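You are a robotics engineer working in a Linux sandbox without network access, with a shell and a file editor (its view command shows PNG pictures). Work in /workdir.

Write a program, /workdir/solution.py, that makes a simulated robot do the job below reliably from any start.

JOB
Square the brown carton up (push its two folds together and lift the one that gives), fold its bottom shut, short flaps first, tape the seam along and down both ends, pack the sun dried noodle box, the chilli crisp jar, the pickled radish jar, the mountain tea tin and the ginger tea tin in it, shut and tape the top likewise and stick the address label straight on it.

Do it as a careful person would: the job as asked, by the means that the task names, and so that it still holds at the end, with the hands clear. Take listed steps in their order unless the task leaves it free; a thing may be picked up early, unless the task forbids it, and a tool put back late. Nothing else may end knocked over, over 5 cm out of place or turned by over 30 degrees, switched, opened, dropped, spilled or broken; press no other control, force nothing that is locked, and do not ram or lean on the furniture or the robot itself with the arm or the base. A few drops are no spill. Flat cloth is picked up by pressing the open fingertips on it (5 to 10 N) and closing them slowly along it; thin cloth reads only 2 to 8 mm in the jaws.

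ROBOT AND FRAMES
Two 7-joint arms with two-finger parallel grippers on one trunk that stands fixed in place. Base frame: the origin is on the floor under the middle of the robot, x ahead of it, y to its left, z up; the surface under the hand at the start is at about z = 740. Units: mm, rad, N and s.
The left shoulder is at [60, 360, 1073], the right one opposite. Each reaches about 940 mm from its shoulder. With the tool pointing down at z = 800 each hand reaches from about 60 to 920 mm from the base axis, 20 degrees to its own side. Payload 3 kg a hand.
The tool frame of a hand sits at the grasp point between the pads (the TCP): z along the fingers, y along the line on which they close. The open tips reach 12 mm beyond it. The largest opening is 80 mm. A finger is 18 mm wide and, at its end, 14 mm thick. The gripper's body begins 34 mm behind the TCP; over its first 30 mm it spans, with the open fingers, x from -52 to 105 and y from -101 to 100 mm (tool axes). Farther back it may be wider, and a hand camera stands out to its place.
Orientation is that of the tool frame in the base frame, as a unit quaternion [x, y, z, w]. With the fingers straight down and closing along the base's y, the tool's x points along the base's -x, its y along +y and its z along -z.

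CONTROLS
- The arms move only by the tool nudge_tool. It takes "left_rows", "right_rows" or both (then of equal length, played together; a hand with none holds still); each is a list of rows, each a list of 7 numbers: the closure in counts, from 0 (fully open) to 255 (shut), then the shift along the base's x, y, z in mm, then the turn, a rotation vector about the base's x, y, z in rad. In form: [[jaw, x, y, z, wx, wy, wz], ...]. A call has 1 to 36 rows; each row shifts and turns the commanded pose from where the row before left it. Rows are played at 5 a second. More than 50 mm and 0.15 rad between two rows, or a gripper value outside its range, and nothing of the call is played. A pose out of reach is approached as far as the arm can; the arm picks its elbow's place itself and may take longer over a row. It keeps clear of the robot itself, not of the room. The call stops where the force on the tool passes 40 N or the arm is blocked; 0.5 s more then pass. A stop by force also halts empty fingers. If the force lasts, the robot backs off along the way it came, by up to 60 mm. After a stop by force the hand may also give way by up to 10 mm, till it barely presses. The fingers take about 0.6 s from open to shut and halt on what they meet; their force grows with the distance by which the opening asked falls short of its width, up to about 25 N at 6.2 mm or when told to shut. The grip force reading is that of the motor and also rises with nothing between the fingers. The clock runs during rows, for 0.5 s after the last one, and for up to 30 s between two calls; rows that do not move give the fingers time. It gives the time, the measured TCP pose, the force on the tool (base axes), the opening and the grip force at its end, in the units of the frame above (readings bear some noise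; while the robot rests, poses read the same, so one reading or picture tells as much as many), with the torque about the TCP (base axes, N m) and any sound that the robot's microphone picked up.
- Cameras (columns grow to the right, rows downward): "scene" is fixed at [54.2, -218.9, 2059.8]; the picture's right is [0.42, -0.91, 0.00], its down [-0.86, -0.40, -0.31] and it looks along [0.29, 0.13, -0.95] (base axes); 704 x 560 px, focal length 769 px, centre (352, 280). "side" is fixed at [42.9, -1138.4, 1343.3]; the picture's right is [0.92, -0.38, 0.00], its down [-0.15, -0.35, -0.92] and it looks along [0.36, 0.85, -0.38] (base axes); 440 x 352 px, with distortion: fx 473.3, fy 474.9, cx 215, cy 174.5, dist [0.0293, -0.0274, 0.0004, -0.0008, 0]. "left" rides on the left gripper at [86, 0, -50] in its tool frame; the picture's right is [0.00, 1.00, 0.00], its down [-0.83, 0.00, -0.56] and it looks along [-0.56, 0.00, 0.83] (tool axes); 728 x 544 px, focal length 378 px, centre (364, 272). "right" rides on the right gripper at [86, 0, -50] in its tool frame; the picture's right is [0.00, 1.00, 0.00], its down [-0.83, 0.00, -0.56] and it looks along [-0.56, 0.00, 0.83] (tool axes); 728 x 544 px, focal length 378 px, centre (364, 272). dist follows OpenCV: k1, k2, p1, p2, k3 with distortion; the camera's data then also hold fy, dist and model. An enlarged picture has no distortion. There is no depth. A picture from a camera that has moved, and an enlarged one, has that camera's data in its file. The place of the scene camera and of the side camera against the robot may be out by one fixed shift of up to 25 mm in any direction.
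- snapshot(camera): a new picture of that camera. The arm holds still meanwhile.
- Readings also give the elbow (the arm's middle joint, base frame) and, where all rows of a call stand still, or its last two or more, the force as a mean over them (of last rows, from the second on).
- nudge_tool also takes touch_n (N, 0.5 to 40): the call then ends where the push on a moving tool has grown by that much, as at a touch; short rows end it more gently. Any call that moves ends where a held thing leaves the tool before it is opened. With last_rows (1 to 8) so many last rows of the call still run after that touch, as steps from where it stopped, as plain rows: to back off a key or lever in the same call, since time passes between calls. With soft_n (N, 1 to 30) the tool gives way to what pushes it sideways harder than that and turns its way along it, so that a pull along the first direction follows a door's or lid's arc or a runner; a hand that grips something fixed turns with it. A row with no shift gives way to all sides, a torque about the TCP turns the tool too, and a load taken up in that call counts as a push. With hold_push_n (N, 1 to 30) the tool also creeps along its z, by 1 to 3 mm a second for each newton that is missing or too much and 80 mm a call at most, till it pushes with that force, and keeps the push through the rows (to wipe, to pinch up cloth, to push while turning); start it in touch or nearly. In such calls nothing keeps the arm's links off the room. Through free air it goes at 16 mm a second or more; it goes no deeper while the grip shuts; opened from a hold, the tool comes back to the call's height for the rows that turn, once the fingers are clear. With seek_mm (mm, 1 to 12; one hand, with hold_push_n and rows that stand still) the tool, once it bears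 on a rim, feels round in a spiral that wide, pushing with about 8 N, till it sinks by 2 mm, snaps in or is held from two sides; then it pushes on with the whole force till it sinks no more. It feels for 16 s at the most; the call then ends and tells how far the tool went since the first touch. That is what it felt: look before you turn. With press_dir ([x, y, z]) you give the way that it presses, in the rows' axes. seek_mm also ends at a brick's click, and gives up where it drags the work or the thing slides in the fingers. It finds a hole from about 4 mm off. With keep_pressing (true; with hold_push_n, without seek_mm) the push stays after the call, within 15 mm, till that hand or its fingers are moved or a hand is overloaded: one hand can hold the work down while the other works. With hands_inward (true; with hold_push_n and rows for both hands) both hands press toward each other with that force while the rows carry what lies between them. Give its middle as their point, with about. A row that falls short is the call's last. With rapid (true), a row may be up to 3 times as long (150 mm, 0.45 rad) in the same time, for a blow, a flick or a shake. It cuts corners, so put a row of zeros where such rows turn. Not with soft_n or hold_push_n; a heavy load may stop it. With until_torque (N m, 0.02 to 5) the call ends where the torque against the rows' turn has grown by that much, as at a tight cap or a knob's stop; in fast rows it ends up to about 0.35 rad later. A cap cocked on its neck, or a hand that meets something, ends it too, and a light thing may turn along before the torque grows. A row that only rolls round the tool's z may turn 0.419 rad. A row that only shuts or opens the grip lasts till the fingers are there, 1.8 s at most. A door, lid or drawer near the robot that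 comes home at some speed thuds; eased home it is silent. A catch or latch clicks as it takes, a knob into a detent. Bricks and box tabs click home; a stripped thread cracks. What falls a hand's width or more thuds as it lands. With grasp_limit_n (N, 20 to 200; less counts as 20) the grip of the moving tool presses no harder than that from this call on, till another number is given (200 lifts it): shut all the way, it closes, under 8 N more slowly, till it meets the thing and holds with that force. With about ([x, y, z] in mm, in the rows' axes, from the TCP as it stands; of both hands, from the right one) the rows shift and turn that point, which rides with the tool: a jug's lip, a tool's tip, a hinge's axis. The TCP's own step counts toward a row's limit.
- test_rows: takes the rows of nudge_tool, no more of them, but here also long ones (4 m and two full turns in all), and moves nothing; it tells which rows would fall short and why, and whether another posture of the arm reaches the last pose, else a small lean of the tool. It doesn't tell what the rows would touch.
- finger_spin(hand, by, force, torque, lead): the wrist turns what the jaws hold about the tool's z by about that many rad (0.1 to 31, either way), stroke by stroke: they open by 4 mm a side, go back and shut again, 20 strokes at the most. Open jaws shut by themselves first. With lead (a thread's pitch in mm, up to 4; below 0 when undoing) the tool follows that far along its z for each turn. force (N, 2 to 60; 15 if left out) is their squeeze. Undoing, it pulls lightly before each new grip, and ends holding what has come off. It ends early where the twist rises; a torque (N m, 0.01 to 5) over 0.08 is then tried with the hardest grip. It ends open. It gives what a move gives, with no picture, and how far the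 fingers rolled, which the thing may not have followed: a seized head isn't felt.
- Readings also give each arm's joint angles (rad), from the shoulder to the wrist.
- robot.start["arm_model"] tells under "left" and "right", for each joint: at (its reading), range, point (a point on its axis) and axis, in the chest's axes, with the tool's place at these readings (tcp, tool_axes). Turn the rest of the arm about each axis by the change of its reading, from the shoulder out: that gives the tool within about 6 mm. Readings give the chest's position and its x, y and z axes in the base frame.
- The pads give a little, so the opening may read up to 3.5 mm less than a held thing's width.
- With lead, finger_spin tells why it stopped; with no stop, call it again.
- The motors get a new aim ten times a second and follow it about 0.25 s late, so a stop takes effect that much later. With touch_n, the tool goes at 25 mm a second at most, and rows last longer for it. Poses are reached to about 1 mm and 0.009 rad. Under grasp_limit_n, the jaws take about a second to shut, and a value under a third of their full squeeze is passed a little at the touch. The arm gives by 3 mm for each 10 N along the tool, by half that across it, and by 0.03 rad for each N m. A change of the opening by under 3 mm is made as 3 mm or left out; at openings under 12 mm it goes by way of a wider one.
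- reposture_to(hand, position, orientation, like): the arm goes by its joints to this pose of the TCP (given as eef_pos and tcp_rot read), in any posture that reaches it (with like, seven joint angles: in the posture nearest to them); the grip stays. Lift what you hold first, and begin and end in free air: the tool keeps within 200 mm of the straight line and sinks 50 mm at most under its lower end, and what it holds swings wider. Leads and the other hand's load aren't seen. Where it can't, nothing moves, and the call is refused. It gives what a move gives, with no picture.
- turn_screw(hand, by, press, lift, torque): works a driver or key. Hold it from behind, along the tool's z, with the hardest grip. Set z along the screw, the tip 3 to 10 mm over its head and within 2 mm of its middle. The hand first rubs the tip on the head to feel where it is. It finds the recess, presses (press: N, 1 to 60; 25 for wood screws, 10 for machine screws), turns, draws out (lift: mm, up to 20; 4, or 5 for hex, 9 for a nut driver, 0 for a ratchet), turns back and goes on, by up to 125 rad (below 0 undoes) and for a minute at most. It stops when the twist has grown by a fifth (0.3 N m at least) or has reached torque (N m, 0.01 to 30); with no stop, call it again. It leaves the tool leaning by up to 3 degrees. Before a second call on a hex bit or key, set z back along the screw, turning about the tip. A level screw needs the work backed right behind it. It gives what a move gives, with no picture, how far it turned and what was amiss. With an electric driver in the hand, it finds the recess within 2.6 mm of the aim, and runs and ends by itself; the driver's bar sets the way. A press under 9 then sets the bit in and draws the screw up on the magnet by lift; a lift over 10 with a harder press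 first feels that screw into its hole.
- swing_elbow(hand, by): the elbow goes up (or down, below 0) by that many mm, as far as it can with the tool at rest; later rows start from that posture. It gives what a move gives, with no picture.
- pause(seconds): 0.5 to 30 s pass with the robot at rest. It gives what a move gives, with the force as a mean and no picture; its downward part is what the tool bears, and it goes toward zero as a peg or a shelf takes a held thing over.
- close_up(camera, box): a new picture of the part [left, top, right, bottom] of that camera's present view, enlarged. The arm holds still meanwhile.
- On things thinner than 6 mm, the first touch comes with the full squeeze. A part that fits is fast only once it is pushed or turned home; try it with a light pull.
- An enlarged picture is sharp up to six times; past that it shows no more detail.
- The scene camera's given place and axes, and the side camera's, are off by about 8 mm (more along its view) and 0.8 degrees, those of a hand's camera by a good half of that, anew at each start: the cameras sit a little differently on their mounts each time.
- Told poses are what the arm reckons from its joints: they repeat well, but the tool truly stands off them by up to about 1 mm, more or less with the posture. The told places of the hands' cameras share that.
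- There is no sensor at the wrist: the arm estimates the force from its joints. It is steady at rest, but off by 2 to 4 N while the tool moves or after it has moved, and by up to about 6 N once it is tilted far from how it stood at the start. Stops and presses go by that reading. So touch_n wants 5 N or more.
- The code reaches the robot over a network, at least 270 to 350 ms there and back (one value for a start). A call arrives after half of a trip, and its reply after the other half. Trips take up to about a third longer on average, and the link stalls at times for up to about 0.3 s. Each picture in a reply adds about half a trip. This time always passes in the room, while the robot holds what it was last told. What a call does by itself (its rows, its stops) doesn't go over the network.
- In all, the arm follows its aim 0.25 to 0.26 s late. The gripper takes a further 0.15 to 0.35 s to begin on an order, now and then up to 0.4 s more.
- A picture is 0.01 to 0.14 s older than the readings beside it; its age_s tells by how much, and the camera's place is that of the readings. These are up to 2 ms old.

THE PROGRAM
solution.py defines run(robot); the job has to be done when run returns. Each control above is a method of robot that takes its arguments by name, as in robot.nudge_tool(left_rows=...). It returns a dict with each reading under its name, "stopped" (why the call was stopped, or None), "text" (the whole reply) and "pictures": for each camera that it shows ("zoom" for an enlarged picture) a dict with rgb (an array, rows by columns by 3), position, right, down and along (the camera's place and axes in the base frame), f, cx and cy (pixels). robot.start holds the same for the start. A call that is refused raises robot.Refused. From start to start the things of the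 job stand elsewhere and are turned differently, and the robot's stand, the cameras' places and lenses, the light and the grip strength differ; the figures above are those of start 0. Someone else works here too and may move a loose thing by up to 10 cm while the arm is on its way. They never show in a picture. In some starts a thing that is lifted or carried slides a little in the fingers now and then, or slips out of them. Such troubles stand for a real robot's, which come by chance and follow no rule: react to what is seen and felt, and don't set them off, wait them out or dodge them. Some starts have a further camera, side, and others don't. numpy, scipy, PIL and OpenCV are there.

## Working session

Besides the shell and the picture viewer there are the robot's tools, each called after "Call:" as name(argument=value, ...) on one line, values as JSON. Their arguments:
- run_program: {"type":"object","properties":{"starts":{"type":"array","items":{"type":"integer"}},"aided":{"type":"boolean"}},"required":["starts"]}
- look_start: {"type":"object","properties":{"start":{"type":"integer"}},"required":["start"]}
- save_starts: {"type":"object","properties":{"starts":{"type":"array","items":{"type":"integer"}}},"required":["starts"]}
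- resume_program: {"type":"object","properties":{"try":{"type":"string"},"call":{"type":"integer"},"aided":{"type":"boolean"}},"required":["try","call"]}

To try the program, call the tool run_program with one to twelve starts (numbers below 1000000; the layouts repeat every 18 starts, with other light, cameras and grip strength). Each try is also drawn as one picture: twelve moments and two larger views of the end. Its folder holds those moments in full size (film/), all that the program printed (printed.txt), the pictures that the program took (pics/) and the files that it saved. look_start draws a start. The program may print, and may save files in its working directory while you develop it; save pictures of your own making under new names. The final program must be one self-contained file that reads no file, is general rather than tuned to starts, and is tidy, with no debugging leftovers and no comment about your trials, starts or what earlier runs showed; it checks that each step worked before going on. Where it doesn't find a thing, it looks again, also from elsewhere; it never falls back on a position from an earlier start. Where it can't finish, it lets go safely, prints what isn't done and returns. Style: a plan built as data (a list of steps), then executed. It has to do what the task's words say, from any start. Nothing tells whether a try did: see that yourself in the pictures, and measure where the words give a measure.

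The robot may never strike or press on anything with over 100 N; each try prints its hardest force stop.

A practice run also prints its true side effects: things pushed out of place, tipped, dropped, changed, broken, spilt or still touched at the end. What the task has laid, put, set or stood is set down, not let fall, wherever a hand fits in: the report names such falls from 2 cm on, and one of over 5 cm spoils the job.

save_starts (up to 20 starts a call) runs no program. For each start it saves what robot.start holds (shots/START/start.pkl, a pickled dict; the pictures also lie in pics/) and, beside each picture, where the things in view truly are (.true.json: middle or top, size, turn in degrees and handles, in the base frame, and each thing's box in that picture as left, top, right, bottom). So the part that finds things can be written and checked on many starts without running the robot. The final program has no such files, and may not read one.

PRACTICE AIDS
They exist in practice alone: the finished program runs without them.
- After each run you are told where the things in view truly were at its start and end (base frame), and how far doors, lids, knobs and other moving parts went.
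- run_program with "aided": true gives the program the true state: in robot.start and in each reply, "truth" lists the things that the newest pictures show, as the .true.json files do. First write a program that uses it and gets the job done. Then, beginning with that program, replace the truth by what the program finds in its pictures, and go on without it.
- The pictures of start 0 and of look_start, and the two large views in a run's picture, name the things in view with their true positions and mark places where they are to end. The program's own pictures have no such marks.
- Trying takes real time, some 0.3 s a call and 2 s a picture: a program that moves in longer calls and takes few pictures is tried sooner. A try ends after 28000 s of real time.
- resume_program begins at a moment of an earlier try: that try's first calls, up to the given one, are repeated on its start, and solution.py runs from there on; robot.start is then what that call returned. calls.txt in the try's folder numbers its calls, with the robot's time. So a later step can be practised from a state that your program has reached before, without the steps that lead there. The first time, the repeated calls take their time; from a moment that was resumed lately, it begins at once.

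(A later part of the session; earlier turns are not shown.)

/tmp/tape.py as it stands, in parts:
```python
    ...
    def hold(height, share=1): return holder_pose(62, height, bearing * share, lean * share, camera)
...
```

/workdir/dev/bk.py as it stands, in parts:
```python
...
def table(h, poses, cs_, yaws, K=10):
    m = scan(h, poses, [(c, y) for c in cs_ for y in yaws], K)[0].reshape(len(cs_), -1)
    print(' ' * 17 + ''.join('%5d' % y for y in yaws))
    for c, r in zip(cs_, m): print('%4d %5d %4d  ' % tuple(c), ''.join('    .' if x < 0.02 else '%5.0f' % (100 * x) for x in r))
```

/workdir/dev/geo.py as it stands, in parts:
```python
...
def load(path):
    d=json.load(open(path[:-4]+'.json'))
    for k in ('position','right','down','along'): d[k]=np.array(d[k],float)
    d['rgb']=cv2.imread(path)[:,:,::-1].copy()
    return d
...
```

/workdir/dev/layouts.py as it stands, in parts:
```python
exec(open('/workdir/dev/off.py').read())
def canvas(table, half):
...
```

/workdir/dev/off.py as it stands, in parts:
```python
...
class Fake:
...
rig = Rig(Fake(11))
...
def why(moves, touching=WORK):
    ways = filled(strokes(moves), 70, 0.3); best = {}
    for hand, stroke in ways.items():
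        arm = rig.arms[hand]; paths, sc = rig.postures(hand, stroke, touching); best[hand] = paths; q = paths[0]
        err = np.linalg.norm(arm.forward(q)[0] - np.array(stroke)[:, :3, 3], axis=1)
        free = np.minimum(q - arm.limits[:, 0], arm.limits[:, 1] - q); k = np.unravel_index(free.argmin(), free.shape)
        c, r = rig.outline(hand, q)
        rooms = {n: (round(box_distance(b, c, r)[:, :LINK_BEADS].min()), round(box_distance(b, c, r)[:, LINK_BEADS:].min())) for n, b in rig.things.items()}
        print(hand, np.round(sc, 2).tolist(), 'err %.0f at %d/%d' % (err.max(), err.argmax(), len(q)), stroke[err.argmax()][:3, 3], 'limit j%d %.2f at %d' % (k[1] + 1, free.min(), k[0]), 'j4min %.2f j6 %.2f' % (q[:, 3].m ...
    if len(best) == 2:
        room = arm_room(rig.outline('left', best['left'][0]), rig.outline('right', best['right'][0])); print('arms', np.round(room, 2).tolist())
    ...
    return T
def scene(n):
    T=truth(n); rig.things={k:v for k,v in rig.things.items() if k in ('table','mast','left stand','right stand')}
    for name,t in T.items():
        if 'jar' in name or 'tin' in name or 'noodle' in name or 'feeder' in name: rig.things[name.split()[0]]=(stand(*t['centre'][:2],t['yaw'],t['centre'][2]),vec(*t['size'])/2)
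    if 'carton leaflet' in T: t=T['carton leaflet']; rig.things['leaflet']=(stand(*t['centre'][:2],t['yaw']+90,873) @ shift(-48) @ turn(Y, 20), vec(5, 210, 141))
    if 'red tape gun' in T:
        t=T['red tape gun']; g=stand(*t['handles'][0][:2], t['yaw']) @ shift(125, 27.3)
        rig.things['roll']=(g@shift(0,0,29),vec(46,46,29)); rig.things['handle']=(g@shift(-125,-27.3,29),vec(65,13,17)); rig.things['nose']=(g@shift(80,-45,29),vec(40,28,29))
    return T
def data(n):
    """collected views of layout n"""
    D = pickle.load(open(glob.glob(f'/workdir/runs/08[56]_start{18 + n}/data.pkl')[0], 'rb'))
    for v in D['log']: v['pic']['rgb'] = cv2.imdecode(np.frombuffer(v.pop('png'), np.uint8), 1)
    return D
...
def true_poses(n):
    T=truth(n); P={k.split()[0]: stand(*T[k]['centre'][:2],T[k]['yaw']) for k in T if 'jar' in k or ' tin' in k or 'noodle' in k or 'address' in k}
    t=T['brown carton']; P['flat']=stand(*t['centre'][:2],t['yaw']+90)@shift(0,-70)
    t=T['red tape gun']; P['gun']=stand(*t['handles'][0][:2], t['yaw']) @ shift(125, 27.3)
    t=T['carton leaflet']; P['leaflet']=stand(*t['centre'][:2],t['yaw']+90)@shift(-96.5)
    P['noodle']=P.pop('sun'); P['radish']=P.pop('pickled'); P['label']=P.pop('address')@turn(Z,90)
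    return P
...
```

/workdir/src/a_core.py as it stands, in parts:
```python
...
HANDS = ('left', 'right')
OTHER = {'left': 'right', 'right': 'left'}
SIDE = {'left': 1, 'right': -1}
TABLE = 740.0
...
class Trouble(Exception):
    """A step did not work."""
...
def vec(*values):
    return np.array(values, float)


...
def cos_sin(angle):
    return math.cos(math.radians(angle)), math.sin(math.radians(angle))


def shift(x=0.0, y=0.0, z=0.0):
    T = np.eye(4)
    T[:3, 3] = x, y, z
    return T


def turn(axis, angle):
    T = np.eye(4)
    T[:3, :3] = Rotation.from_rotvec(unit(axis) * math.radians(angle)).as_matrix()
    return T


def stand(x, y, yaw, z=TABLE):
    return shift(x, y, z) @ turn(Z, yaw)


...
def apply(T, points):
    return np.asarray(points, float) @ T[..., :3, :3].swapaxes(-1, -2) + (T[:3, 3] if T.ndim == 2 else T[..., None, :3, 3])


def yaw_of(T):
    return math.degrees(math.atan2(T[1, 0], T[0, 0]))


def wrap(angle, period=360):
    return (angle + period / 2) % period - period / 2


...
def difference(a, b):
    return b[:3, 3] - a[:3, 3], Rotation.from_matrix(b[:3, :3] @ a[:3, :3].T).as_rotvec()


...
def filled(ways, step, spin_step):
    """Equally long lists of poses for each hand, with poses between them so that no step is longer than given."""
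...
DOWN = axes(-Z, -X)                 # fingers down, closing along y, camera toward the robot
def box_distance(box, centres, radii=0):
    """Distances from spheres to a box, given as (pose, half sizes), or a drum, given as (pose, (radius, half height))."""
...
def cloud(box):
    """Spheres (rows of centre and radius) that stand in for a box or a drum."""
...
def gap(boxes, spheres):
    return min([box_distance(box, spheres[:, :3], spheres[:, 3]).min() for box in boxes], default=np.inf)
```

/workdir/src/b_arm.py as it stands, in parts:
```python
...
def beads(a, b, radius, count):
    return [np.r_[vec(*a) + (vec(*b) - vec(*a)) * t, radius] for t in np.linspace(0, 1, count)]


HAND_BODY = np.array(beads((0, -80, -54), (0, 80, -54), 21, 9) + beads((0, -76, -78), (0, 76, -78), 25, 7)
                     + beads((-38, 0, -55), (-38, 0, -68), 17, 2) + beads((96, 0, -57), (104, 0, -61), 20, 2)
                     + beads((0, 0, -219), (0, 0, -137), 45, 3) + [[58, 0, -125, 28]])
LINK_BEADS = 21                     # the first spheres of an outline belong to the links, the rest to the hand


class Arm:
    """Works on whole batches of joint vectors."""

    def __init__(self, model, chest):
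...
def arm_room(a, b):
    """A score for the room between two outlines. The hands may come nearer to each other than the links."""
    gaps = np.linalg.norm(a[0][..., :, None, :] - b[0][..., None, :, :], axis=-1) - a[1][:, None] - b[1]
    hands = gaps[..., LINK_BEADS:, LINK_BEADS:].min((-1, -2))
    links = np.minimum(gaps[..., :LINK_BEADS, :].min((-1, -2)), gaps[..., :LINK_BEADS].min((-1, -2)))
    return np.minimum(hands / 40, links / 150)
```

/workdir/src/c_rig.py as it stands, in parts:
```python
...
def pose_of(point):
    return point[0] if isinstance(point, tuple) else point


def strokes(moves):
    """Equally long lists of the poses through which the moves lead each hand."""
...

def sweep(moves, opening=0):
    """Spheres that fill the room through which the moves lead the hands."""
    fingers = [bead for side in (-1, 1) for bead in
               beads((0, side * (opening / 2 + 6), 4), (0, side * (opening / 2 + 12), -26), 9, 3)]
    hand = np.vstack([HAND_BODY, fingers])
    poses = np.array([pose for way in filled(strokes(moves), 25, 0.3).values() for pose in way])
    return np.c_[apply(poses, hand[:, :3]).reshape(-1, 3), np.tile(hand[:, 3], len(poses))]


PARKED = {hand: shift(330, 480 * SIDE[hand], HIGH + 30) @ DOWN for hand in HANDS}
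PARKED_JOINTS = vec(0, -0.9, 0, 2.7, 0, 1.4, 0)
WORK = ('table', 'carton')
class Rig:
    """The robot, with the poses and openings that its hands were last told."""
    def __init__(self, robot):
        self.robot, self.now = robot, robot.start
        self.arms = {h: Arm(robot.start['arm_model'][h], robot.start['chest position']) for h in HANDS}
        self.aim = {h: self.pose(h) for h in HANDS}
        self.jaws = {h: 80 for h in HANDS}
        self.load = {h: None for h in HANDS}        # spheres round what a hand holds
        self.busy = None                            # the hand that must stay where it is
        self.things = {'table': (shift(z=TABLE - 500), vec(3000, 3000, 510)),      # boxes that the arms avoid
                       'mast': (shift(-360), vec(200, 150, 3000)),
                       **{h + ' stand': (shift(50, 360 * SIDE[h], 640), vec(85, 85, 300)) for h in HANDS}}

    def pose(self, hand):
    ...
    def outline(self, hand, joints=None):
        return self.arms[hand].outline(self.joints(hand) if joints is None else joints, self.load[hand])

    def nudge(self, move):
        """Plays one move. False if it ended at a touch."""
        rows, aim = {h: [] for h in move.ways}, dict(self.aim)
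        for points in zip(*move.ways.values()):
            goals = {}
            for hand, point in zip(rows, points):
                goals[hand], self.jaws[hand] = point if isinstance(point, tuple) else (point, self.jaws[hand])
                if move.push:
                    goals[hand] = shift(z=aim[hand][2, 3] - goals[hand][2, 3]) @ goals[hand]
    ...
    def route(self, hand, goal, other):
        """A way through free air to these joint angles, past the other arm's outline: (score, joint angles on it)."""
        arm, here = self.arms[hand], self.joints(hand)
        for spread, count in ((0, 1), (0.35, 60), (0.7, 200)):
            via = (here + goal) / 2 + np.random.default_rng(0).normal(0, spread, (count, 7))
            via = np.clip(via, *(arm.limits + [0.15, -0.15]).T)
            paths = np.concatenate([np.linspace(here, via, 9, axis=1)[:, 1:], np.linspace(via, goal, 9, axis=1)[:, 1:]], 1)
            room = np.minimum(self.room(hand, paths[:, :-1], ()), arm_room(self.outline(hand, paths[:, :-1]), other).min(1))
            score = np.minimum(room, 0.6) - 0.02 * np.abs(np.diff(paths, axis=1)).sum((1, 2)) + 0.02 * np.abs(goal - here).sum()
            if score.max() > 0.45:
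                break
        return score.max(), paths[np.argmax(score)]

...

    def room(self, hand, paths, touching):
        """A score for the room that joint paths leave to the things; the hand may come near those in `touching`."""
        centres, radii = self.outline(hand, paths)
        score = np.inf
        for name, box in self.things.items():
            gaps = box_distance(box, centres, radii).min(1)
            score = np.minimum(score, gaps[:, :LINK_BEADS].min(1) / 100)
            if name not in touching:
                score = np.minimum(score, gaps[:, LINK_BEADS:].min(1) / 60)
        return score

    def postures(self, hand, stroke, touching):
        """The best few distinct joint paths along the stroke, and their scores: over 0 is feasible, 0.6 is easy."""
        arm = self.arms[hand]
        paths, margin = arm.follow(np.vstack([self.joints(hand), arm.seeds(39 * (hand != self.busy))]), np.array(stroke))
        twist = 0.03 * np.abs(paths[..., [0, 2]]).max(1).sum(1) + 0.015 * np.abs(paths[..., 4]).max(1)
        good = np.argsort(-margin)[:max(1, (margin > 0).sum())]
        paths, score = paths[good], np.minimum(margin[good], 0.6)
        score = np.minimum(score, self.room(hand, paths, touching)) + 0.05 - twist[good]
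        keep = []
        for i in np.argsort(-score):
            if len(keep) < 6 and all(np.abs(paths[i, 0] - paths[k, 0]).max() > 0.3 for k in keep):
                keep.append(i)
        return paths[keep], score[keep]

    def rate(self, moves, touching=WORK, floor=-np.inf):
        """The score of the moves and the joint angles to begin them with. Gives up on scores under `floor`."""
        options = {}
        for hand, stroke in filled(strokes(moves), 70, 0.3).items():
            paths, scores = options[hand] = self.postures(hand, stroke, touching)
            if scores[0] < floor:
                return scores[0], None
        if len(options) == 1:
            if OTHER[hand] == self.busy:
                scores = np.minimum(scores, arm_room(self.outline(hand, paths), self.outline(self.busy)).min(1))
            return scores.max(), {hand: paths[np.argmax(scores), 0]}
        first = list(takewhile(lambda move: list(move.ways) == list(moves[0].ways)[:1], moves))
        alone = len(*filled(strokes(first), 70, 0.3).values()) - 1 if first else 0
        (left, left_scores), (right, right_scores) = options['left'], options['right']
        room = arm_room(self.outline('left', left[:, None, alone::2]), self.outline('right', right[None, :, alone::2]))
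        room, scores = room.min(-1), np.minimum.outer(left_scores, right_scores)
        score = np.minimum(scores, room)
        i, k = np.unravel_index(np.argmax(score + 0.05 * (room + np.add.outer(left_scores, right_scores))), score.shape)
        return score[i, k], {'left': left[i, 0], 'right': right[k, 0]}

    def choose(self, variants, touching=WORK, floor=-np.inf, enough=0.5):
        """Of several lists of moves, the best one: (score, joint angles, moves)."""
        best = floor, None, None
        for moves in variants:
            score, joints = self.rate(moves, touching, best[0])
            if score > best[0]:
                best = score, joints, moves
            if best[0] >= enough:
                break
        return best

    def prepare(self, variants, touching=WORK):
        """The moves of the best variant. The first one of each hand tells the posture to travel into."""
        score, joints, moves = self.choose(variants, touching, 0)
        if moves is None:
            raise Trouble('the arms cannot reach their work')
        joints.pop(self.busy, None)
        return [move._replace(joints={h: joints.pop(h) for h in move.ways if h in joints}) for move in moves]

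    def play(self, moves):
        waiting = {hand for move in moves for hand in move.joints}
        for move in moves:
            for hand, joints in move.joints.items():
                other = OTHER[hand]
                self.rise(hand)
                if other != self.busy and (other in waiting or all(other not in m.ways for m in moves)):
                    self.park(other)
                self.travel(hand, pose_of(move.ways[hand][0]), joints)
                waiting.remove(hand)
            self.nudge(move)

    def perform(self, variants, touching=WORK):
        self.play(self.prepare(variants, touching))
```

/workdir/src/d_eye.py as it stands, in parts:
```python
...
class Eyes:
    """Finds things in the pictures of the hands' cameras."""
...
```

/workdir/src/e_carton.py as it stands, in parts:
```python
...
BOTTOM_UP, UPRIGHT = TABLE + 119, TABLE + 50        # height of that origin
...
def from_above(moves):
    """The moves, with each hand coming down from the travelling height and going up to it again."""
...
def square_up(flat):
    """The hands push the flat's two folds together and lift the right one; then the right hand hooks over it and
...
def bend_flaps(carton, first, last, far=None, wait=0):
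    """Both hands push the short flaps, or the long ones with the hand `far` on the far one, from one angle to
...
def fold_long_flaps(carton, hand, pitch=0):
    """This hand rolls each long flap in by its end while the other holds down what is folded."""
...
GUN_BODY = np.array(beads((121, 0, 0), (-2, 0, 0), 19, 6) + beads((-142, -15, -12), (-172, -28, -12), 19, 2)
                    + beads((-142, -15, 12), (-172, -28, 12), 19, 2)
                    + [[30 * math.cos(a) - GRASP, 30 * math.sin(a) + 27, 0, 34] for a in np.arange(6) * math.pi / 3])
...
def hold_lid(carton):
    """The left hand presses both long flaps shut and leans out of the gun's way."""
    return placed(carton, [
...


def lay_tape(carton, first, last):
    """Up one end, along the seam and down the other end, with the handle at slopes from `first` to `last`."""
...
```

View /workdir/pics/lay.png

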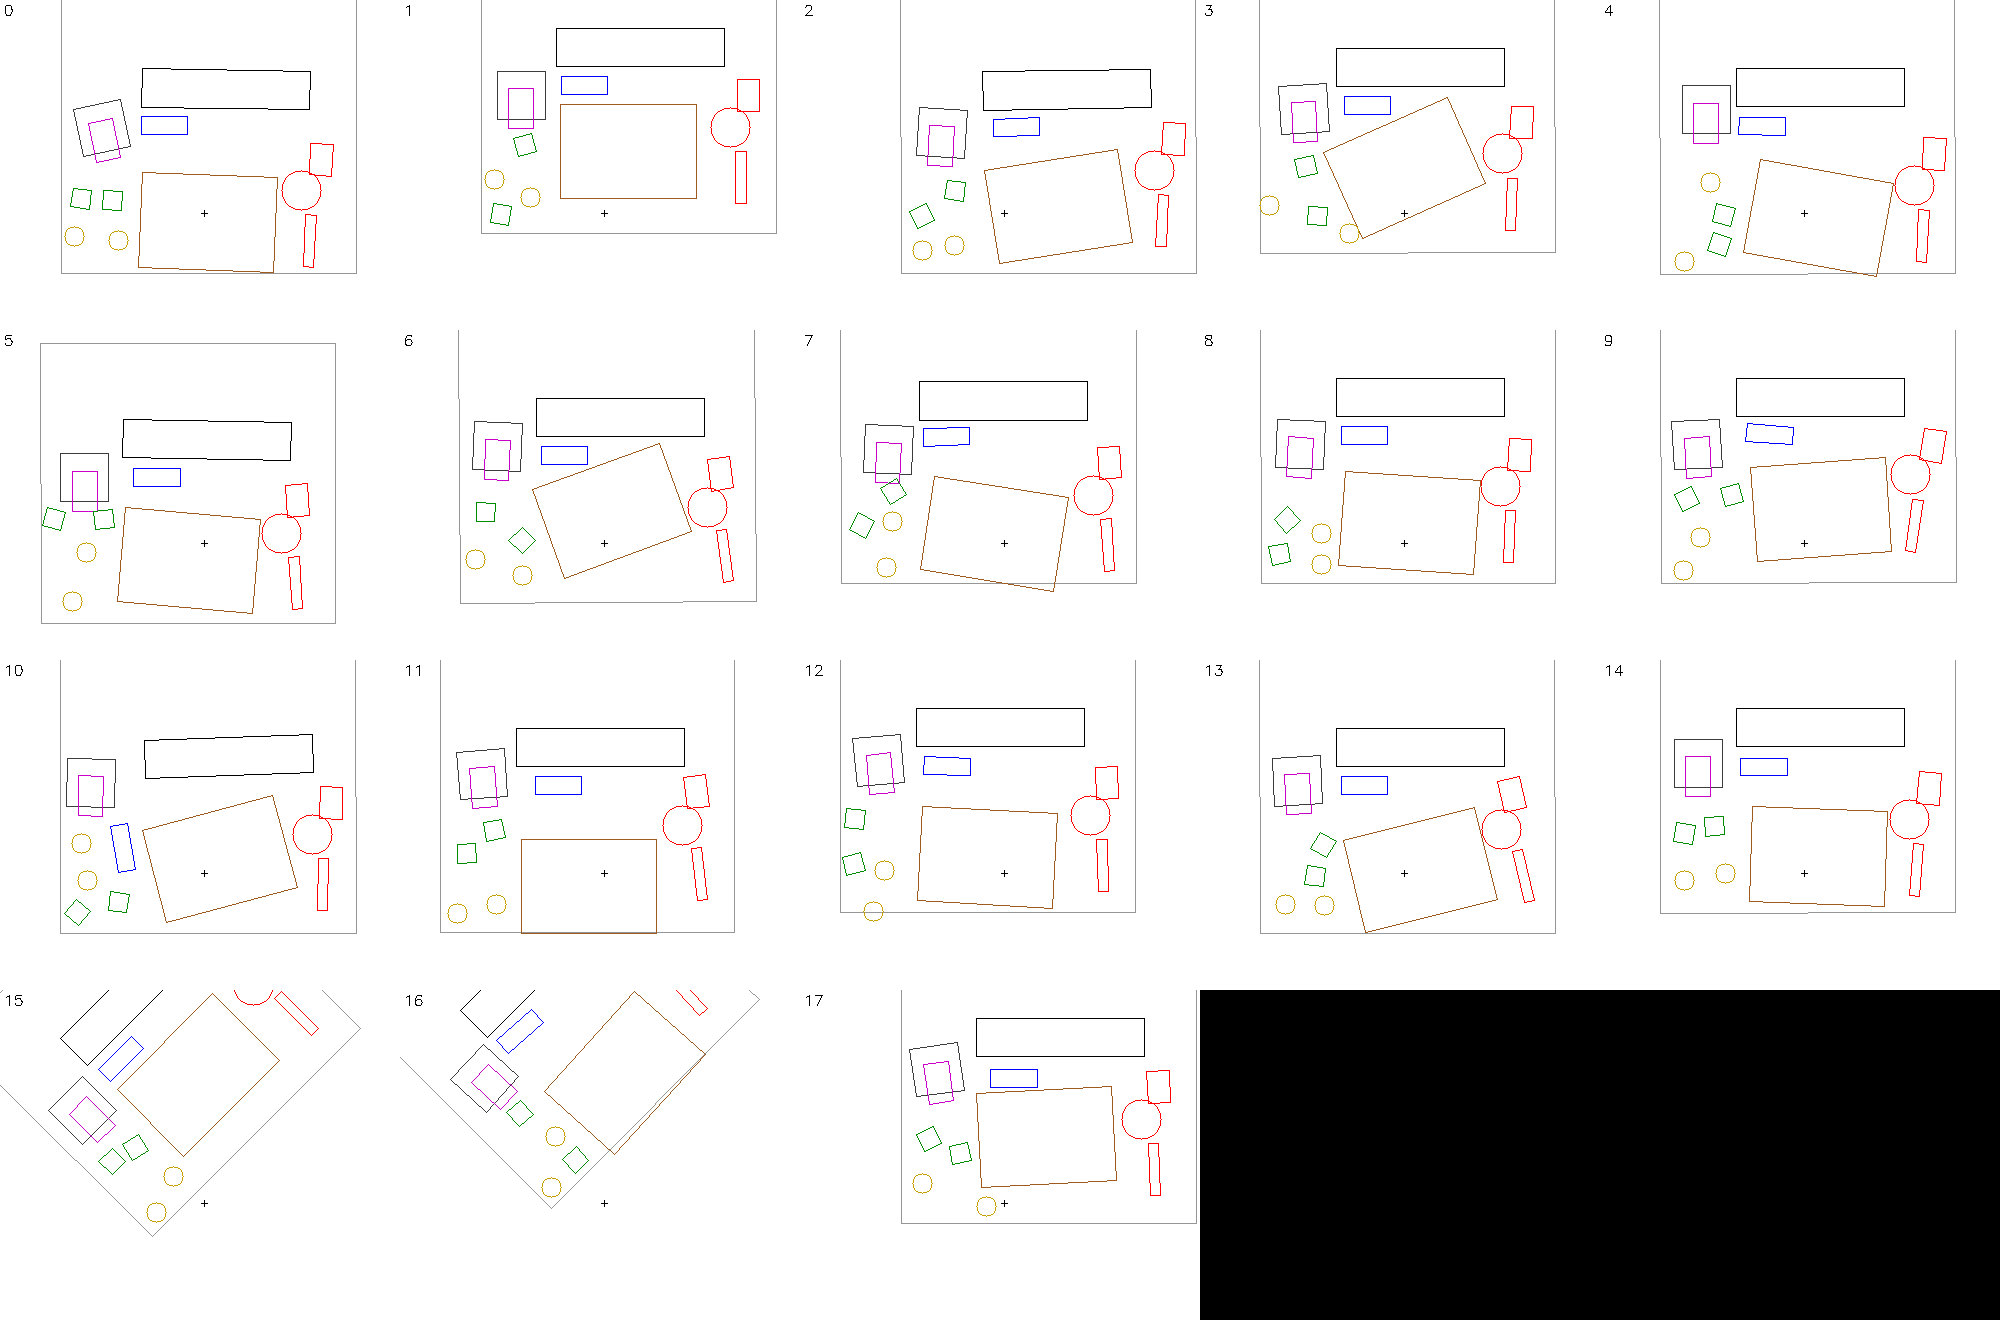

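```bash
cd /workdir; ls -lt /tmp/*.py | head -20; echo; cat /tmp/tape.py; for r in 074 079 082 054; do echo "=== $r"; ls runs/${r}_start11 | head; f=runs/${r}_start11/solution.py; [ -f $f ] && awk '/^ARM0/{p=1;next} p' $f | cut -c1-220; done
```

```text
-rw-r--r-- 1 agent agent  251 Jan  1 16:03 /tmp/c.py
-rw-r--r-- 1 agent agent  405 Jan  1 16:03 /tmp/b.py
-rw-r--r-- 1 agent agent 1648 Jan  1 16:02 /tmp/a.py
-rw-r--r-- 1 agent agent 2508 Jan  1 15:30 /tmp/t.py
-rw-r--r-- 1 agent agent 1183 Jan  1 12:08 /tmp/s.py
-rw-r--r-- 1 agent agent 1173 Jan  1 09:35 /tmp/tape.py
-rw-r--r-- 1 agent agent  638 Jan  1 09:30 /tmp/o.py
-rw-r--r-- 1 agent agent 1056 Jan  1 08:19 /tmp/h7.py
-rw-r--r-- 1 agent agent  427 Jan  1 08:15 /tmp/h6.py
-rw-r--r-- 1 agent agent  908 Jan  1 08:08 /tmp/h5.py
-rw-r--r-- 1 agent agent  532 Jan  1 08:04 /tmp/h4.py
-rw-r--r-- 1 agent agent  612 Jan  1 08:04 /tmp/h3.py
-rw-r--r-- 1 agent agent  491 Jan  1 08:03 /tmp/h2.py
-rw-r--r-- 1 agent agent 1280 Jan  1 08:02 /tmp/h1.py

def tape(carton, bearing, lean, camera):
    def hold(height, share=1): return holder_pose(62, height, bearing * share, lean * share, camera)
    def gun(*points, step): return go('right', *[gun_pose(*p) for p in points], step=step)
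    aside = shift(*(carton[:3, :3].T @ vec(-50, 170, 40)))
    corner = [(-104 - 14 * cos_sin(a)[0], 52 + 15 * cos_sin(a)[1], 95) for a in (0, 30, 60, 90)]
    return placed(carton, [
        go('left', (hold(150, 0), 64)), go('left', hold(55, 0)), go('left', hold(5, 0), step=8), go('left', (hold(5, 0), 50), *[hold(5 - 6 * s, s) for s in (.25, .5, .75, 1)], hold(-5), step=8),
        gun((-150, 110, 95), step=45), gun((-150, 2, 95), step=25),
        gun((-120, 2, 95), step=15), gun((-97, 2, 95), step=3), gun((-99, 10, 95), (-101, 36, 95), (-112, 46, 95), step=4),
        gun(*corner, (-96, 66, 95), (-92, 60, 95), (-80, 60, 95), step=4), go('left', hold(30), step=10), go('left', hold(60)), go('left', aside @ hold(75)),
        gun((0, 60, 85), step=8), gun((90, 59, 62), step=8), gun((100, 56, 40), (112, 60, 35), (116, 50, 35), step=4), gun((110, 40, 35), (108, 0, 35), step=4), gun((112, 0, 65), step=4)])
HOLDS = [(55, 25, 1)]
=== 074
calls.txt
film
film.png
pics
printed.txt
solution.py
def goods11(rig):
    for n,p in (('jar1',(311,208)),('jar2',(332,110)),('tin1',(460,184)),('tin2',(518,116))): rig.things[n]=(stand(*p,0,774),vec(25,25,34))
    rig.things['noodle']=(stand(630,-45,0,760),vec(22,58,20))
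def run(robot):
    rig = begin(robot, 106, 12, 50); goods11(rig)
    gun = stand(409,-398,7)@shift(125,27.3)
    try:
        F = true_carton(rig, stand(434.5,-137,-14,BOTTOM_UP))
        G = stand(405,-170,-17,BOTTOM_UP)
        rig.perform([carry(F, G)])
        rig.park('left'); rig.park('right')
        F = true_carton(rig, G)
        rig.perform(take_gun(gun, lean) for lean in (0, 8, -8))
        rig.load['right'] = GUN_BODY
        snap(rig, ('tape',), around=rig.aim['right'][:3,3]); in_hand(rig)
        moves = rig.prepare([from_above(hold_lid(F) + lay_tape(F, 122, 22))])
        rig.play(moves)
        true_carton(rig, F)
        rig.perform(put_gun(gun, lean) for lean in (0, 8, -8))
        rig.load['right'] = None
        rig.park('right'); rig.park('left')
        print(true_gun(rig, gun[:3,3]))
        true_carton(rig, F)
    except Trouble as e:
        print('TROUBLE', e); snap(rig, ('wall','bottom','tape'), around=(430,-170,860), size=260)
=== 079
calls.txt
film
film.png
pics
printed.txt
solution.py
def run(robot):
    rig = begin(robot, 196, 70, 70); goods11(rig)
    F = stand(440,-141,-1,BOTTOM_UP); L = stand(440,-120,0,TABLE+74)@turn(Y,-90)
    try:
        moves = rig.prepare([tip_over(F, L)])
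        rig.play(moves[:4])
        w = moves[4].ways
        for a, b in ((0,1),(1,13),(13,14),(14,17),(17,20)):
            rig.nudge(Move({h: w[h][a:b] for h in HANDS}, 8))
            T = snap(rig, ('wall', ' top'), around=(440,-130,860), size=300); print('     ', T.get('brown carton'))
        rig.play(moves[5:])
        T = snap(rig, ('wall', ' top'), around=(440,-130,860), size=300); print('     ', T.get('brown carton'))
        rig.things['carton'] = (L, vec(76,106,119))
        rig.perform(stand_up(L, stand(440,-120,0,UPRIGHT), h, c) for h in HANDS for c in (1,-1))
        rig.park('left')
        true_carton(rig, stand(450,-110,0,UPRIGHT), ' top')
    except Trouble as e:
        print('TROUBLE', e); snap(rig, ('wall','bottom','tape'), around=(430,-170,860), size=260)
=== 082
calls.txt
film
film.png
pics
printed.txt
solution.py
def run(robot):
    rig = begin(robot, 262, 0, 0); goods11(rig); rig.robot.loud = False
    F = stand(439,-116,0,UPRIGHT); rig.things['carton'] = (F, vec(76,106,119))
    def outside(h, a, lift=0):
        c, s = cos_sin(a)
        r = 59 if a >= 0 else 71
        return F @ touch((0, SIDE[h]*(102-r*s+2*c), 44+r*c+2*s+lift-(12 if a < 0 else 0)), axes(-Z, SIDE[h]*Y), (-8 if a<=90 else 8, 0, 12))
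    def long_in(h, a, far, lift=0):
        c, s = cos_sin(a); o = 1 if h == far else -1; lean = 14 * max(0, 1 - max(a,0)/60)
        return F @ touch((o*(72+58*s-2*c), 0, 48+58*c+2*s+lift), turn(Y, o*lean) @ axes(-Z, o*X), (8 if a <= 90 else -8, 0, 12))
    def look(tag):
        T = snap(rig, (' top',), around=(440,-116,870), size=260); c = T.get('brown carton',{}); print('     ', tag, [rig.force(h) for h in HANDS], c.get('centre'), c.get('yaw'), c.get('tilt'))
    try:
        mv = rig.prepare(from_above([both(lambda h, l: (long_in(h, -10, far, l), 0), 50, 0, step=20), both(lambda h, a: long_in(h, a, far), *range(-10, 131, 5), step=10),
              both(lambda h, a: long_in(h, a, far), *range(130, 50, -10), step=20)]) for far in HANDS)
        rig.play(mv[:2]); look('in'); rig.play(mv[2:3]); look('peak'); rig.play(mv[3:]); look('rest')
        rig.play(rig.prepare([from_above([both(lambda h, l: shift(0,SIDE[h]*6) @ outside(h, -85, l), 50, 0), both(outside, *range(-85, 41, 10))])])[:2])
        for peak in (-30, 0, 20, 40):
            rig.nudge(both(outside, *range(-85, peak+1, 5), step=10)); look('peak %d' % peak)
            rig.nudge(both(outside, *range(peak, -86, -5), step=20)); look('rest')
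    except Trouble as e:
        print('TROUBLE', e); look('')
=== 054
calls.txt
film
film.png
pics
printed.txt
solution.py
def run(robot):
    rig = begin(robot, 44, 0, 60); rig.robot.loud = False
    lying = stand(378, -113.5, 0, TABLE + 74) @ turn(Y, -90)
    F = stand(430, -140, -15, BOTTOM_UP)
    rig.perform([stand_up(lying, F, h, c) for h in HANDS for c in (1, -1)]); F = true_carton(rig, F)
    for side in (-1, 1):
        rig.perform([fold_short_flap(F, h, side) for h in HANDS[::side]]); F = true_carton(rig, F)
    rig.robot.loud = True
    rig.perform([fold_long_flaps(F, h) for h in HANDS]); F = true_carton(rig, F)
    rig.things['carton'] = (F, vec(76, 106, 105))
    gun = true_gun(rig, (500, -369, 769))
    rig.perform([take_gun(gun, lean) for lean in (8, 0, -8)]); snap(rig, ('tape',), around=(500, -369, 1069))
```

```bash
cd /workdir; python3 - <<'EOF'
import re
s=open('src/c_rig.py').read()
old=s[s.index('def sweep(moves, opening=0):'):s.index('PARKED = {')]
new='''def sweep(moves):
    """Spheres that fill the room through which the moves lead the hands."""
    tracks, bodies = {}, {}
    for move in moves:
        for hand, way in move.ways.items():
            for point in way:
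                if isinstance(point, tuple) or hand not in bodies:
                    bodies[hand] = hand_body(point[1] if isinstance(point, tuple) else 0)
                tracks.setdefault(hand, []).append(np.c_[apply(pose_of(point), bodies[hand][:, :3]), bodies[hand][:, 3]])
    return np.vstack([np.linspace(a, b, int(np.abs(b - a).max() / 15) + 2)[1:].reshape(-1, 4)
                      for track in tracks.values() for a, b in zip(track[:1] + track, track)])


'''
s=s.replace(old,new)
s=s.replace('''        self.things = {'table': (shift(z=TABLE - 500), vec(3000, 3000, 510)),      # boxes that the arms avoid
                       'mast': (shift(-360), vec(200, 150, 3000)),
                       **{h + ' stand': (shift(50, 360 * SIDE[h], 640), vec(85, 85, 300)) for h in HANDS}}
''','''        self.things = {'table': [(shift(z=TABLE - 500), (3000, 3000, 510))],       # boxes that the arms avoid
                       'trunk': [(shift(-360), (200, 150, 3000))]
                       + [(shift(50, 360 * SIDE[h], 640), (85, 85, 300)) for h in HANDS]}
''')
s=s.replace('''    def nudge(self, move):''','''    def boxes(self, without=()):
        return [box for name, boxes in self.things.items() if name not in without for box in boxes]

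    def nudge(self, move):''')
old=s[s.index("    def room(self, hand, paths, touching):"):s.index("    def postures(")]
new='''    def room(self, hand, paths, carried=False):
        """A score for the room that joint paths leave between the things and the links, or the whole arm."""
        centres, radii = self.outline(hand, paths)
        count = None if carried else LINK_BEADS
        gaps = np.min([box_distance(box, centres[..., :count, :], radii[:count]).min(1) for box in self.boxes()], axis=0)
        return (gaps / np.where(np.arange(gaps.shape[1]) < LINK_BEADS, 100, 60)).min(1)

'''
s=s.replace(old,new)
s=s.replace("self.room(hand, paths[:, :-1], ())","self.room(hand, paths[:, :-1], True)")
s=s.replace("def postures(self, hand, stroke, touching):","def postures(self, hand, stroke):").replace("self.room(hand, paths, touching))","self.room(hand, paths))")
open('src/c_rig.py','w').write(s)
EOF
sed -n '/def postures/,$p' src/c_rig.py | head -5 >/dev/null; grep -n "load" src/*.py
```

```text
src/b_arm.py:65:    def outline(self, q, load=None):
src/b_arm.py:74:        hand = HAND_BODY if load is None else np.vstack([HAND_BODY, load])
src/c_rig.py:68:        self.load = {h: None for h in HANDS}        # spheres round what a hand holds
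src/c_rig.py:89:        return self.arms[hand].outline(self.joints(hand) if joints is None else joints, self.load[hand])
```

```bash
cd /workdir; python3 - <<'EOF'
s=open('src/c_rig.py').read()
s=s.replace('def sweep(moves):\n    """Spheres that fill the room through which the moves lead the hands."""','def sweep(moves, loads={}):\n    """Spheres that fill the room through which the moves lead the hands and what they hold."""')
s=s.replace("bodies[hand] = hand_body(point[1] if isinstance(point, tuple) else 0)","bodies[hand] = np.vstack([HAND_BODY, fingers(point[1] if isinstance(point, tuple) else 0),\n                                              *loads.get(hand, ())])")
s=s.replace("self.load = {h: None for h in HANDS}        # spheres round what a hand holds","self.loads = {}                             # spheres round what a hand holds")
s=s.replace("joints, self.load[hand])","joints, self.loads.get(hand, ()))")
old=s[s.index("    def rate(self"):s.index("    def play(")]
new='''    def rate(self, moves, touching=WORK, floor=-np.inf):
        """The score of the moves and the joint angles to begin them with. Gives up on scores under `floor`."""
        clear, options = (gap(self.boxes(touching), sweep(moves, self.loads)) - 2) / 40, {}
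        if clear <= floor:
            return clear, None
        for hand, stroke in filled(strokes(moves), 70, 0.3).items():
            paths, scores = options[hand] = self.postures(hand, stroke)
            if scores[0] <= floor:
                return scores[0], None
        if len(options) == 1:
            if OTHER[hand] == self.busy:
                scores = np.minimum(scores, arm_room(self.outline(hand, paths), self.outline(self.busy)).min(1))
            return min(clear, scores.max()), {hand: paths[np.argmax(scores), 0]}
        first = list(takewhile(lambda move: list(move.ways) == list(moves[0].ways)[:1], moves))
        alone = len(*filled(strokes(first), 70, 0.3).values()) - 1 if first else 0
        (left, left_scores), (right, right_scores) = options['left'], options['right']
        room = arm_room(self.outline('left', left[:, None, alone::2]), self.outline('right', right[None, :, alone::2]))
        room, scores = room.min(-1), np.minimum.outer(left_scores, right_scores)
        score = np.minimum(scores, room)
        i, k = np.unravel_index(np.argmax(score + 0.05 * (room + np.add.outer(left_scores, right_scores))), score.shape)
        return min(clear, score[i, k]), {'left': left[i, 0], 'right': right[k, 0]}

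    def choose(self, variants, touching=WORK, floor=-np.inf, enough=0.45):
        """Of several lists of moves, the best one: (score, index, joint angles)."""
        best = floor, None, None
        for index, moves in enumerate(variants):
            score, joints = self.rate(moves, touching, best[0])
            if score > best[0]:
                best = score, index, joints
            if best[0] >= enough:
                break
        return best

    def prepare(self, variants, touching=WORK):
        """The best variant's index and moves. The first move of each hand tells the posture to travel into."""
        _, index, joints = self.choose(variants, touching, 0)
        if index is None:
            raise Trouble('the arms cannot reach their work')
        joints.pop(self.busy, None)
        return index, [move._replace(joints={h: joints.pop(h) for h in move.ways if h in joints}) for move in variants[index]]

'''
s=s.replace(old,new).replace("self.play(self.prepare(variants, touching))","self.play(self.prepare(variants, touching)[1])")
open('src/c_rig.py','w').write(s)
s=open('src/b_arm.py').read()
s=s.replace("def outline(self, q, load=None):","def outline(self, q, load):").replace("hand = HAND_BODY if load is None else np.vstack([HAND_BODY, load])","hand = np.vstack([HAND_BODY, *load])")
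s=s.replace("LINK_BEADS = 21                     # the first spheres of an outline belong to the links, the rest to the hand\n","""LINK_BEADS = 21                     # the first spheres of an outline belong to the links, the rest to the hand


def fingers(opening):
    return [bead for side in (-1, 1) for bead in beads((0, side * (opening / 2 + 6), 4), (0, side * (opening / 2 + 12), -26), 9, 3)]
""")
open('src/b_arm.py','w').write(s)
s=open('dev/off.py').read()
s=s.replace("rig.postures(hand, stroke, touching)","rig.postures(hand, stroke)")
s=s.replace("""        rooms = {n: (round(box_distance(b, c, r)[:, :LINK_BEADS].min()), round(box_distance(b, c, r)[:, LINK_BEADS:].min())) for n, b in rig.things.items()}""",
"""        rooms = {n: (round(min(box_distance(b, c, r)[:, :LINK_BEADS].min() for b in B)), round(gap(B, sweep([m._replace(ways={hand: m.ways[hand]}) for m in moves if hand in m.ways], rig.loads)))) for n, B in rig.things.items()}""")
a=s.index('def scene(n):'); b=s.index('def data(n)')
s=s[:a]+s[b:]
open('dev/off.py','w').write(s)
EOF
cat > /tmp/scan.py <<'EOF'
exec(open('/workdir/dev/off.py').read())
from multiprocessing import Pool
XS,YS,AS=range(380,741,40),range(-300,1,50),range(-45,46,15)
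def tasks(F):
    up=F[2,3]<800
    yield 'foldL',[fold_long_flaps(F,'left',p) for p in (0,15)]
    yield 'foldR',[fold_long_flaps(F,'right',p) for p in (0,15)]
    yield 'tape',[from_above(hold_lid(F)+lay_tape(F,122,22))]
    if up: yield 'spread',[bend_flaps(F,0,130,h) for h in HANDS]
def one(a):
    F=stand(*a); rig.things['carton']=[(F,(76,106,119))]; out={}
    for k,v in tasks(F):
        rig.loads={'right':GUN_BODY} if k=='tape' else {}
        out[k]=rig.choose(v,WORK,-0.05)[0]
    return out
A=[(x,y,a,z) for z in (BOTTOM_UP,UPRIGHT) for x in XS for y in YS for a in AS]
with Pool(2) as p: R=dict(zip(A,p.map(one,A,8)))
pickle.dump(R,open('/tmp/land.pkl','wb'))
EOF
time OMP_NUM_THREADS=1 python3 /tmp/scan.py
```

```text
real	5m20.682s
user	10m23.055s
sys	0m11.270s
```

```bash
cd /workdir; cat > /tmp/pr.py <<'EOF'
import pickle
R=pickle.load(open('/tmp/land.pkl','rb'))
XS,YS,AS=range(380,741,40),range(-300,1,50),range(-45,46,15)
def ch(v): return '.' if v<=0.02 else str(min(9,int(v*20)))
for z in (859.0,790.0):
  for name,f in (('fold',lambda r:max(r['foldL'],r['foldR'])),('tape',lambda r:r['tape']))+((('spread',lambda r:r['spread']),) if z<800 else ()):
    print(z,name,'yaw',list(AS),'; y 0..-300')
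    for x in XS[::-1]:
        l='  '.join(''.join(ch(f(R[x,y,a,z])) for y in YS[::-1]) for a in AS)
        if l.strip('. '): print(x,l)
EOF
python3 /tmp/pr.py
```

```text
859.0 fold yaw [-45, -30, -15, 0, 15, 30, 45] ; y 0..-300
700 .......  .......  .......  ...332.  .....56  .....12  .......
660 .......  .......  2211...  3444444  2278898  ..14310  .......
620 .......  .......  632221.  5555555  6889999  .6421..  .......
580 .......  431....  7733322  5665667  7789987  44344..  .......
540 .......  432210.  5554433  6666788  5568875  44566..  .......
500 420....  5433211  6555444  6677887  6677884  567787.  445654.
460 5432...  6544322  6665555  5567785  6778995  677899.  567887.
420 654321.  6654322  7665432  3345579  7778999  6889998  6789984
380 75310..  753200.  6542112  1123357  6667899  7889999  7879996
859.0 tape yaw [-45, -30, -15, 0, 15, 30, 45] ; y 0..-300
460 ...254.  .......  .......  .......  .......  .......  .......
420 .13567.  ..1454.  ....12.  ....1..  .......  .......  .......
380 ..13576  .24657.  ..1425.  ...22..  .......  .......  .......
790.0 fold yaw [-45, -30, -15, 0, 15, 30, 45] ; y 0..-300
700 .......  .......  .......  ..333..  ...0566  ....243  .......
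660 .......  .......  2210...  4444444  2578899  ..55321  .......
620 .......  4......  63222..  5555555  6889999  475421.  .......
580 .0.....  54.....  7763322  5666667  7889998  55444..  .......
540 .......  43221..  6666433  6666788  6788987  44566..  .......
500 42.....  543321.  6555644  6677887  6667885  567787.  444444.
460 5432...  6544322  6665555  7777784  6777895  678889.  566776.
420 654320.  6653222  7664342  5556789  7778999  6788898  6788884
380 7421...  75310..  7532124  2334568  7778999  7789999  7879996
790.0 tape yaw [-45, -30, -15, 0, 15, 30, 45] ; y 0..-300
460 ...066.  .....2.  .......  .......  .......  .......  .......
420 ....37.  ...467.  ...144.  ...02..  .......  .......  .......
380 .....76  .23367.  ..244..  ...2...  .......  .......  .......
790.0 spread yaw [-45, -30, -15, 0, 15, 30, 45] ; y 0..-300
700 ..343..  .......  .......  .......  .......  .......  .......
660 766543.  .1221..  .......  .......  .......  .......  82.....
620 8765432  4431110  .100...  .......  .......  83.....  888....
580 87650..  5431..0  2100...  5......  85.....  887....  8888...
540 7640...  5420.0.  61.....  87.....  886....  8765...  88765..
500 631.211  441....  57.....  886....  8643...  76432..  764332.
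460 654.011  446211.  686....  8642...  7421...  6420...  6421000
420 342..22  4563.00  6742...  742....  531....  420....  420....
380 3433343  4552111  5530...  631....  41.....  30.....  20.....
```

```bash
cd /workdir; cat > src/g_job.py <<'EOF'


# ---------------------------------------------------------------- what is known about the work

BODIES = {name: [(shift(z=size[2]), size[1:] if 'jar' in name else size)] for name, size in
          ((name, KINDS[name].size) for name in GOODS)}
BODIES.update({
    'gun': [(shift(z=29), (50, 29)), (shift(-125, -27.3, 29), (65, 13, 17)), (shift(75, -45, 29), (40, 28, 29))],
    'label': [(shift(33, 0, 37.5), (60, 60, 37.5)), (shift(z=74), (50, 31, 1))],
    'leaflet': [(shift(48, 0, 133) @ turn(Y, 20), (5, 210, 141))],
    'flat': [(shift(z=7), (118, 169, 7))],
    'carton': [(shift(), (75, 105, 119))]})
WORK += ('flat',)


def bodies(name, pose):
    return [(pose @ offset, half) for offset, half in BODIES[name]]


def filling(name, *poses):
    return np.vstack([cloud(box) for pose in poses for box in bodies(name, pose)])


def distance(a, b):
    """How far apart two poses are, with 100 mm for each radian."""
    move, spin = difference(a, b)
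    return np.linalg.norm(move) + 100 * np.linalg.norm(spin)


def look_pose(target, bearing, elevation, range_):
    """The tool pose from which the hand's camera looks at the target."""
    c, s = cos_sin(elevation)
    camera = shift(*target) @ turn(Z, bearing) @ shift(-range_ * c, 0, range_ * s)
    return camera @ turn(Y, elevation - 56) @ DOWN @ shift(-86, 0, 50)


class Job:
    def __init__(self, robot):
        self.rig, self.eyes = Rig(robot), Eyes()
        self.at = {}                                # poses of the things that stand on the table
        self.table = self.half_width = None

    def note(self, name, pose):
        self.at[name], self.rig.things[name] = pose, bodies(name, pose)

    def forget(self, name):
        del self.at[name], self.rig.things[name]

    def inset(self, points):
        """How far the points lie inside the table's near and side edges."""
        local = apply(np.linalg.inv(self.table), points)
        return np.minimum(local[..., 0], self.half_width - np.abs(local[..., 1]))
EOF
cat > /tmp/a.py <<'EOF'
exec(open('/workdir/dev/layouts.py').read())
from multiprocessing import Pool
NAMES={'chilli':'chilli jar','radish':'radish jar','mountain':'mountain tin','ginger':'ginger tin','noodle':'noodle box','gun':'gun','label':'label','leaflet':'leaflet','flat':'flat'}
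def world(n):
    job=Job(Fake(n)); P=true_poses(n); P['gun']=P['gun']@shift(5.2)
    job.table,job.half_width=pickle.load(open(f'/tmp/table{n}.pkl','rb'))
    if abs(wrap(yaw_of(P['label'])-yaw_of(job.table)))>90: P['label']=P['label']@turn(Z,180)
    for k,v in P.items(): job.note(NAMES[k],v)
    return job
def one(n):
    job=world(n); out=['layout %d  flat %s'%(n,(np.linalg.inv(job.table)@job.at['flat'])[:2,3].round())]
    for x in (190,150,110,80):
        out.append('%d '%x+' '.join('%5.2f'%job.rig.rate(square_up(job.table@shift(x,y)),WORK+GOODS,-0.05)[0] for y in (100,80,60,40,20,0,-20)))
    return '\n'.join(out)
if __name__=='__main__':
    with Pool(2) as p: print('\n'.join(p.map(one,(0,1,2,5,8,11,15,16))))
EOF
time OMP_NUM_THREADS=1 python3 /tmp/a.py
```

```text
layout 0  flat [126.   2.]
190 -0.40 -0.32 -0.23 -0.19 -0.20 -0.33 -0.79
150  0.14  0.13  0.13  0.13 -0.09 -0.33 -0.33
110  0.05  0.03  0.04  0.03 -0.02 -0.33 -0.33
80 -0.10 -0.30 -0.32 -0.52 -0.57 -0.47 -0.26
layout 1  flat [206.   2.]
190 -0.53 -0.53 -0.48 -0.22 -0.14 -0.06 -0.33
150  0.28  0.28  0.28  0.34  0.36  0.20 -0.17
110  0.24  0.24  0.25  0.26  0.27  0.28  0.29
80  0.19  0.18  0.18  0.18  0.17  0.18  0.18
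layout 2  flat [167. -25.]
190 -0.53 -0.53 -0.48 -0.21 -0.12  0.17 -0.22
150  0.12  0.12  0.12  0.12  0.13  0.14 -0.06
110  0.03  0.03  0.03  0.04  0.05  0.06  0.07
80 -0.48 -0.43 -0.51 -1.98 -1.55 -0.81 -0.61
layout 5  flat [157.  -2.]
190 -0.29 -0.29 -0.29 -0.26 -0.20 -0.33 -0.53
150 -0.29 -0.09  0.00  0.00 -0.06 -0.33 -0.33
110 -0.61 -0.62 -0.55 -0.65 -0.60 -0.18 -0.33
80 -0.63 -0.63 -1.39 -3.20 -4.91 -6.36 -7.50
layout 8  flat [151.  -3.]
190 -0.53 -0.53 -0.47 -0.20 -0.15 -0.33 -0.33
150  0.24  0.23  0.23  0.22 -0.06 -0.33 -0.33
110  0.16  0.15  0.15  0.15  0.14  0.06 -0.16
80  0.10  0.10  0.08  0.10  0.08  0.09  0.09
layout 11  flat [116.  -4.]
190  0.13  0.16  0.20  0.22  0.03 -0.32 -0.33
150  0.04  0.09  0.12  0.14  0.13 -0.08 -0.31
110 -0.46 -0.00  0.03  0.06  0.05  0.04  0.03
80 -0.37 -0.39 -0.39 -0.10 -0.28 -0.35 -0.55
layout 15  flat [204.   0.]
190 -0.53 -0.53 -0.49 -0.26 -0.17 -3.29 -0.33
150  0.25  0.25  0.25  0.30  0.31 -1.18 -0.17
110  0.49  0.52  0.49  0.47  0.46  0.44  0.31
80  0.36  0.51  0.48  0.46  0.45  0.42  0.38
layout 16  flat [109.  -0.]
190 -0.53 -0.53 -0.53 -0.47 -0.14 -0.33 -0.33
150 -1.00 -2.98 -3.43 -5.02 -7.76 -0.16 -0.33
110  0.43  0.29 -0.69 -3.09 -3.06 -6.72 -6.77
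80  0.49  0.51  0.39  0.18 -1.11 -3.08 -4.03
real	0m19.804s
user	0m37.539s
sys	0m0.827s
```

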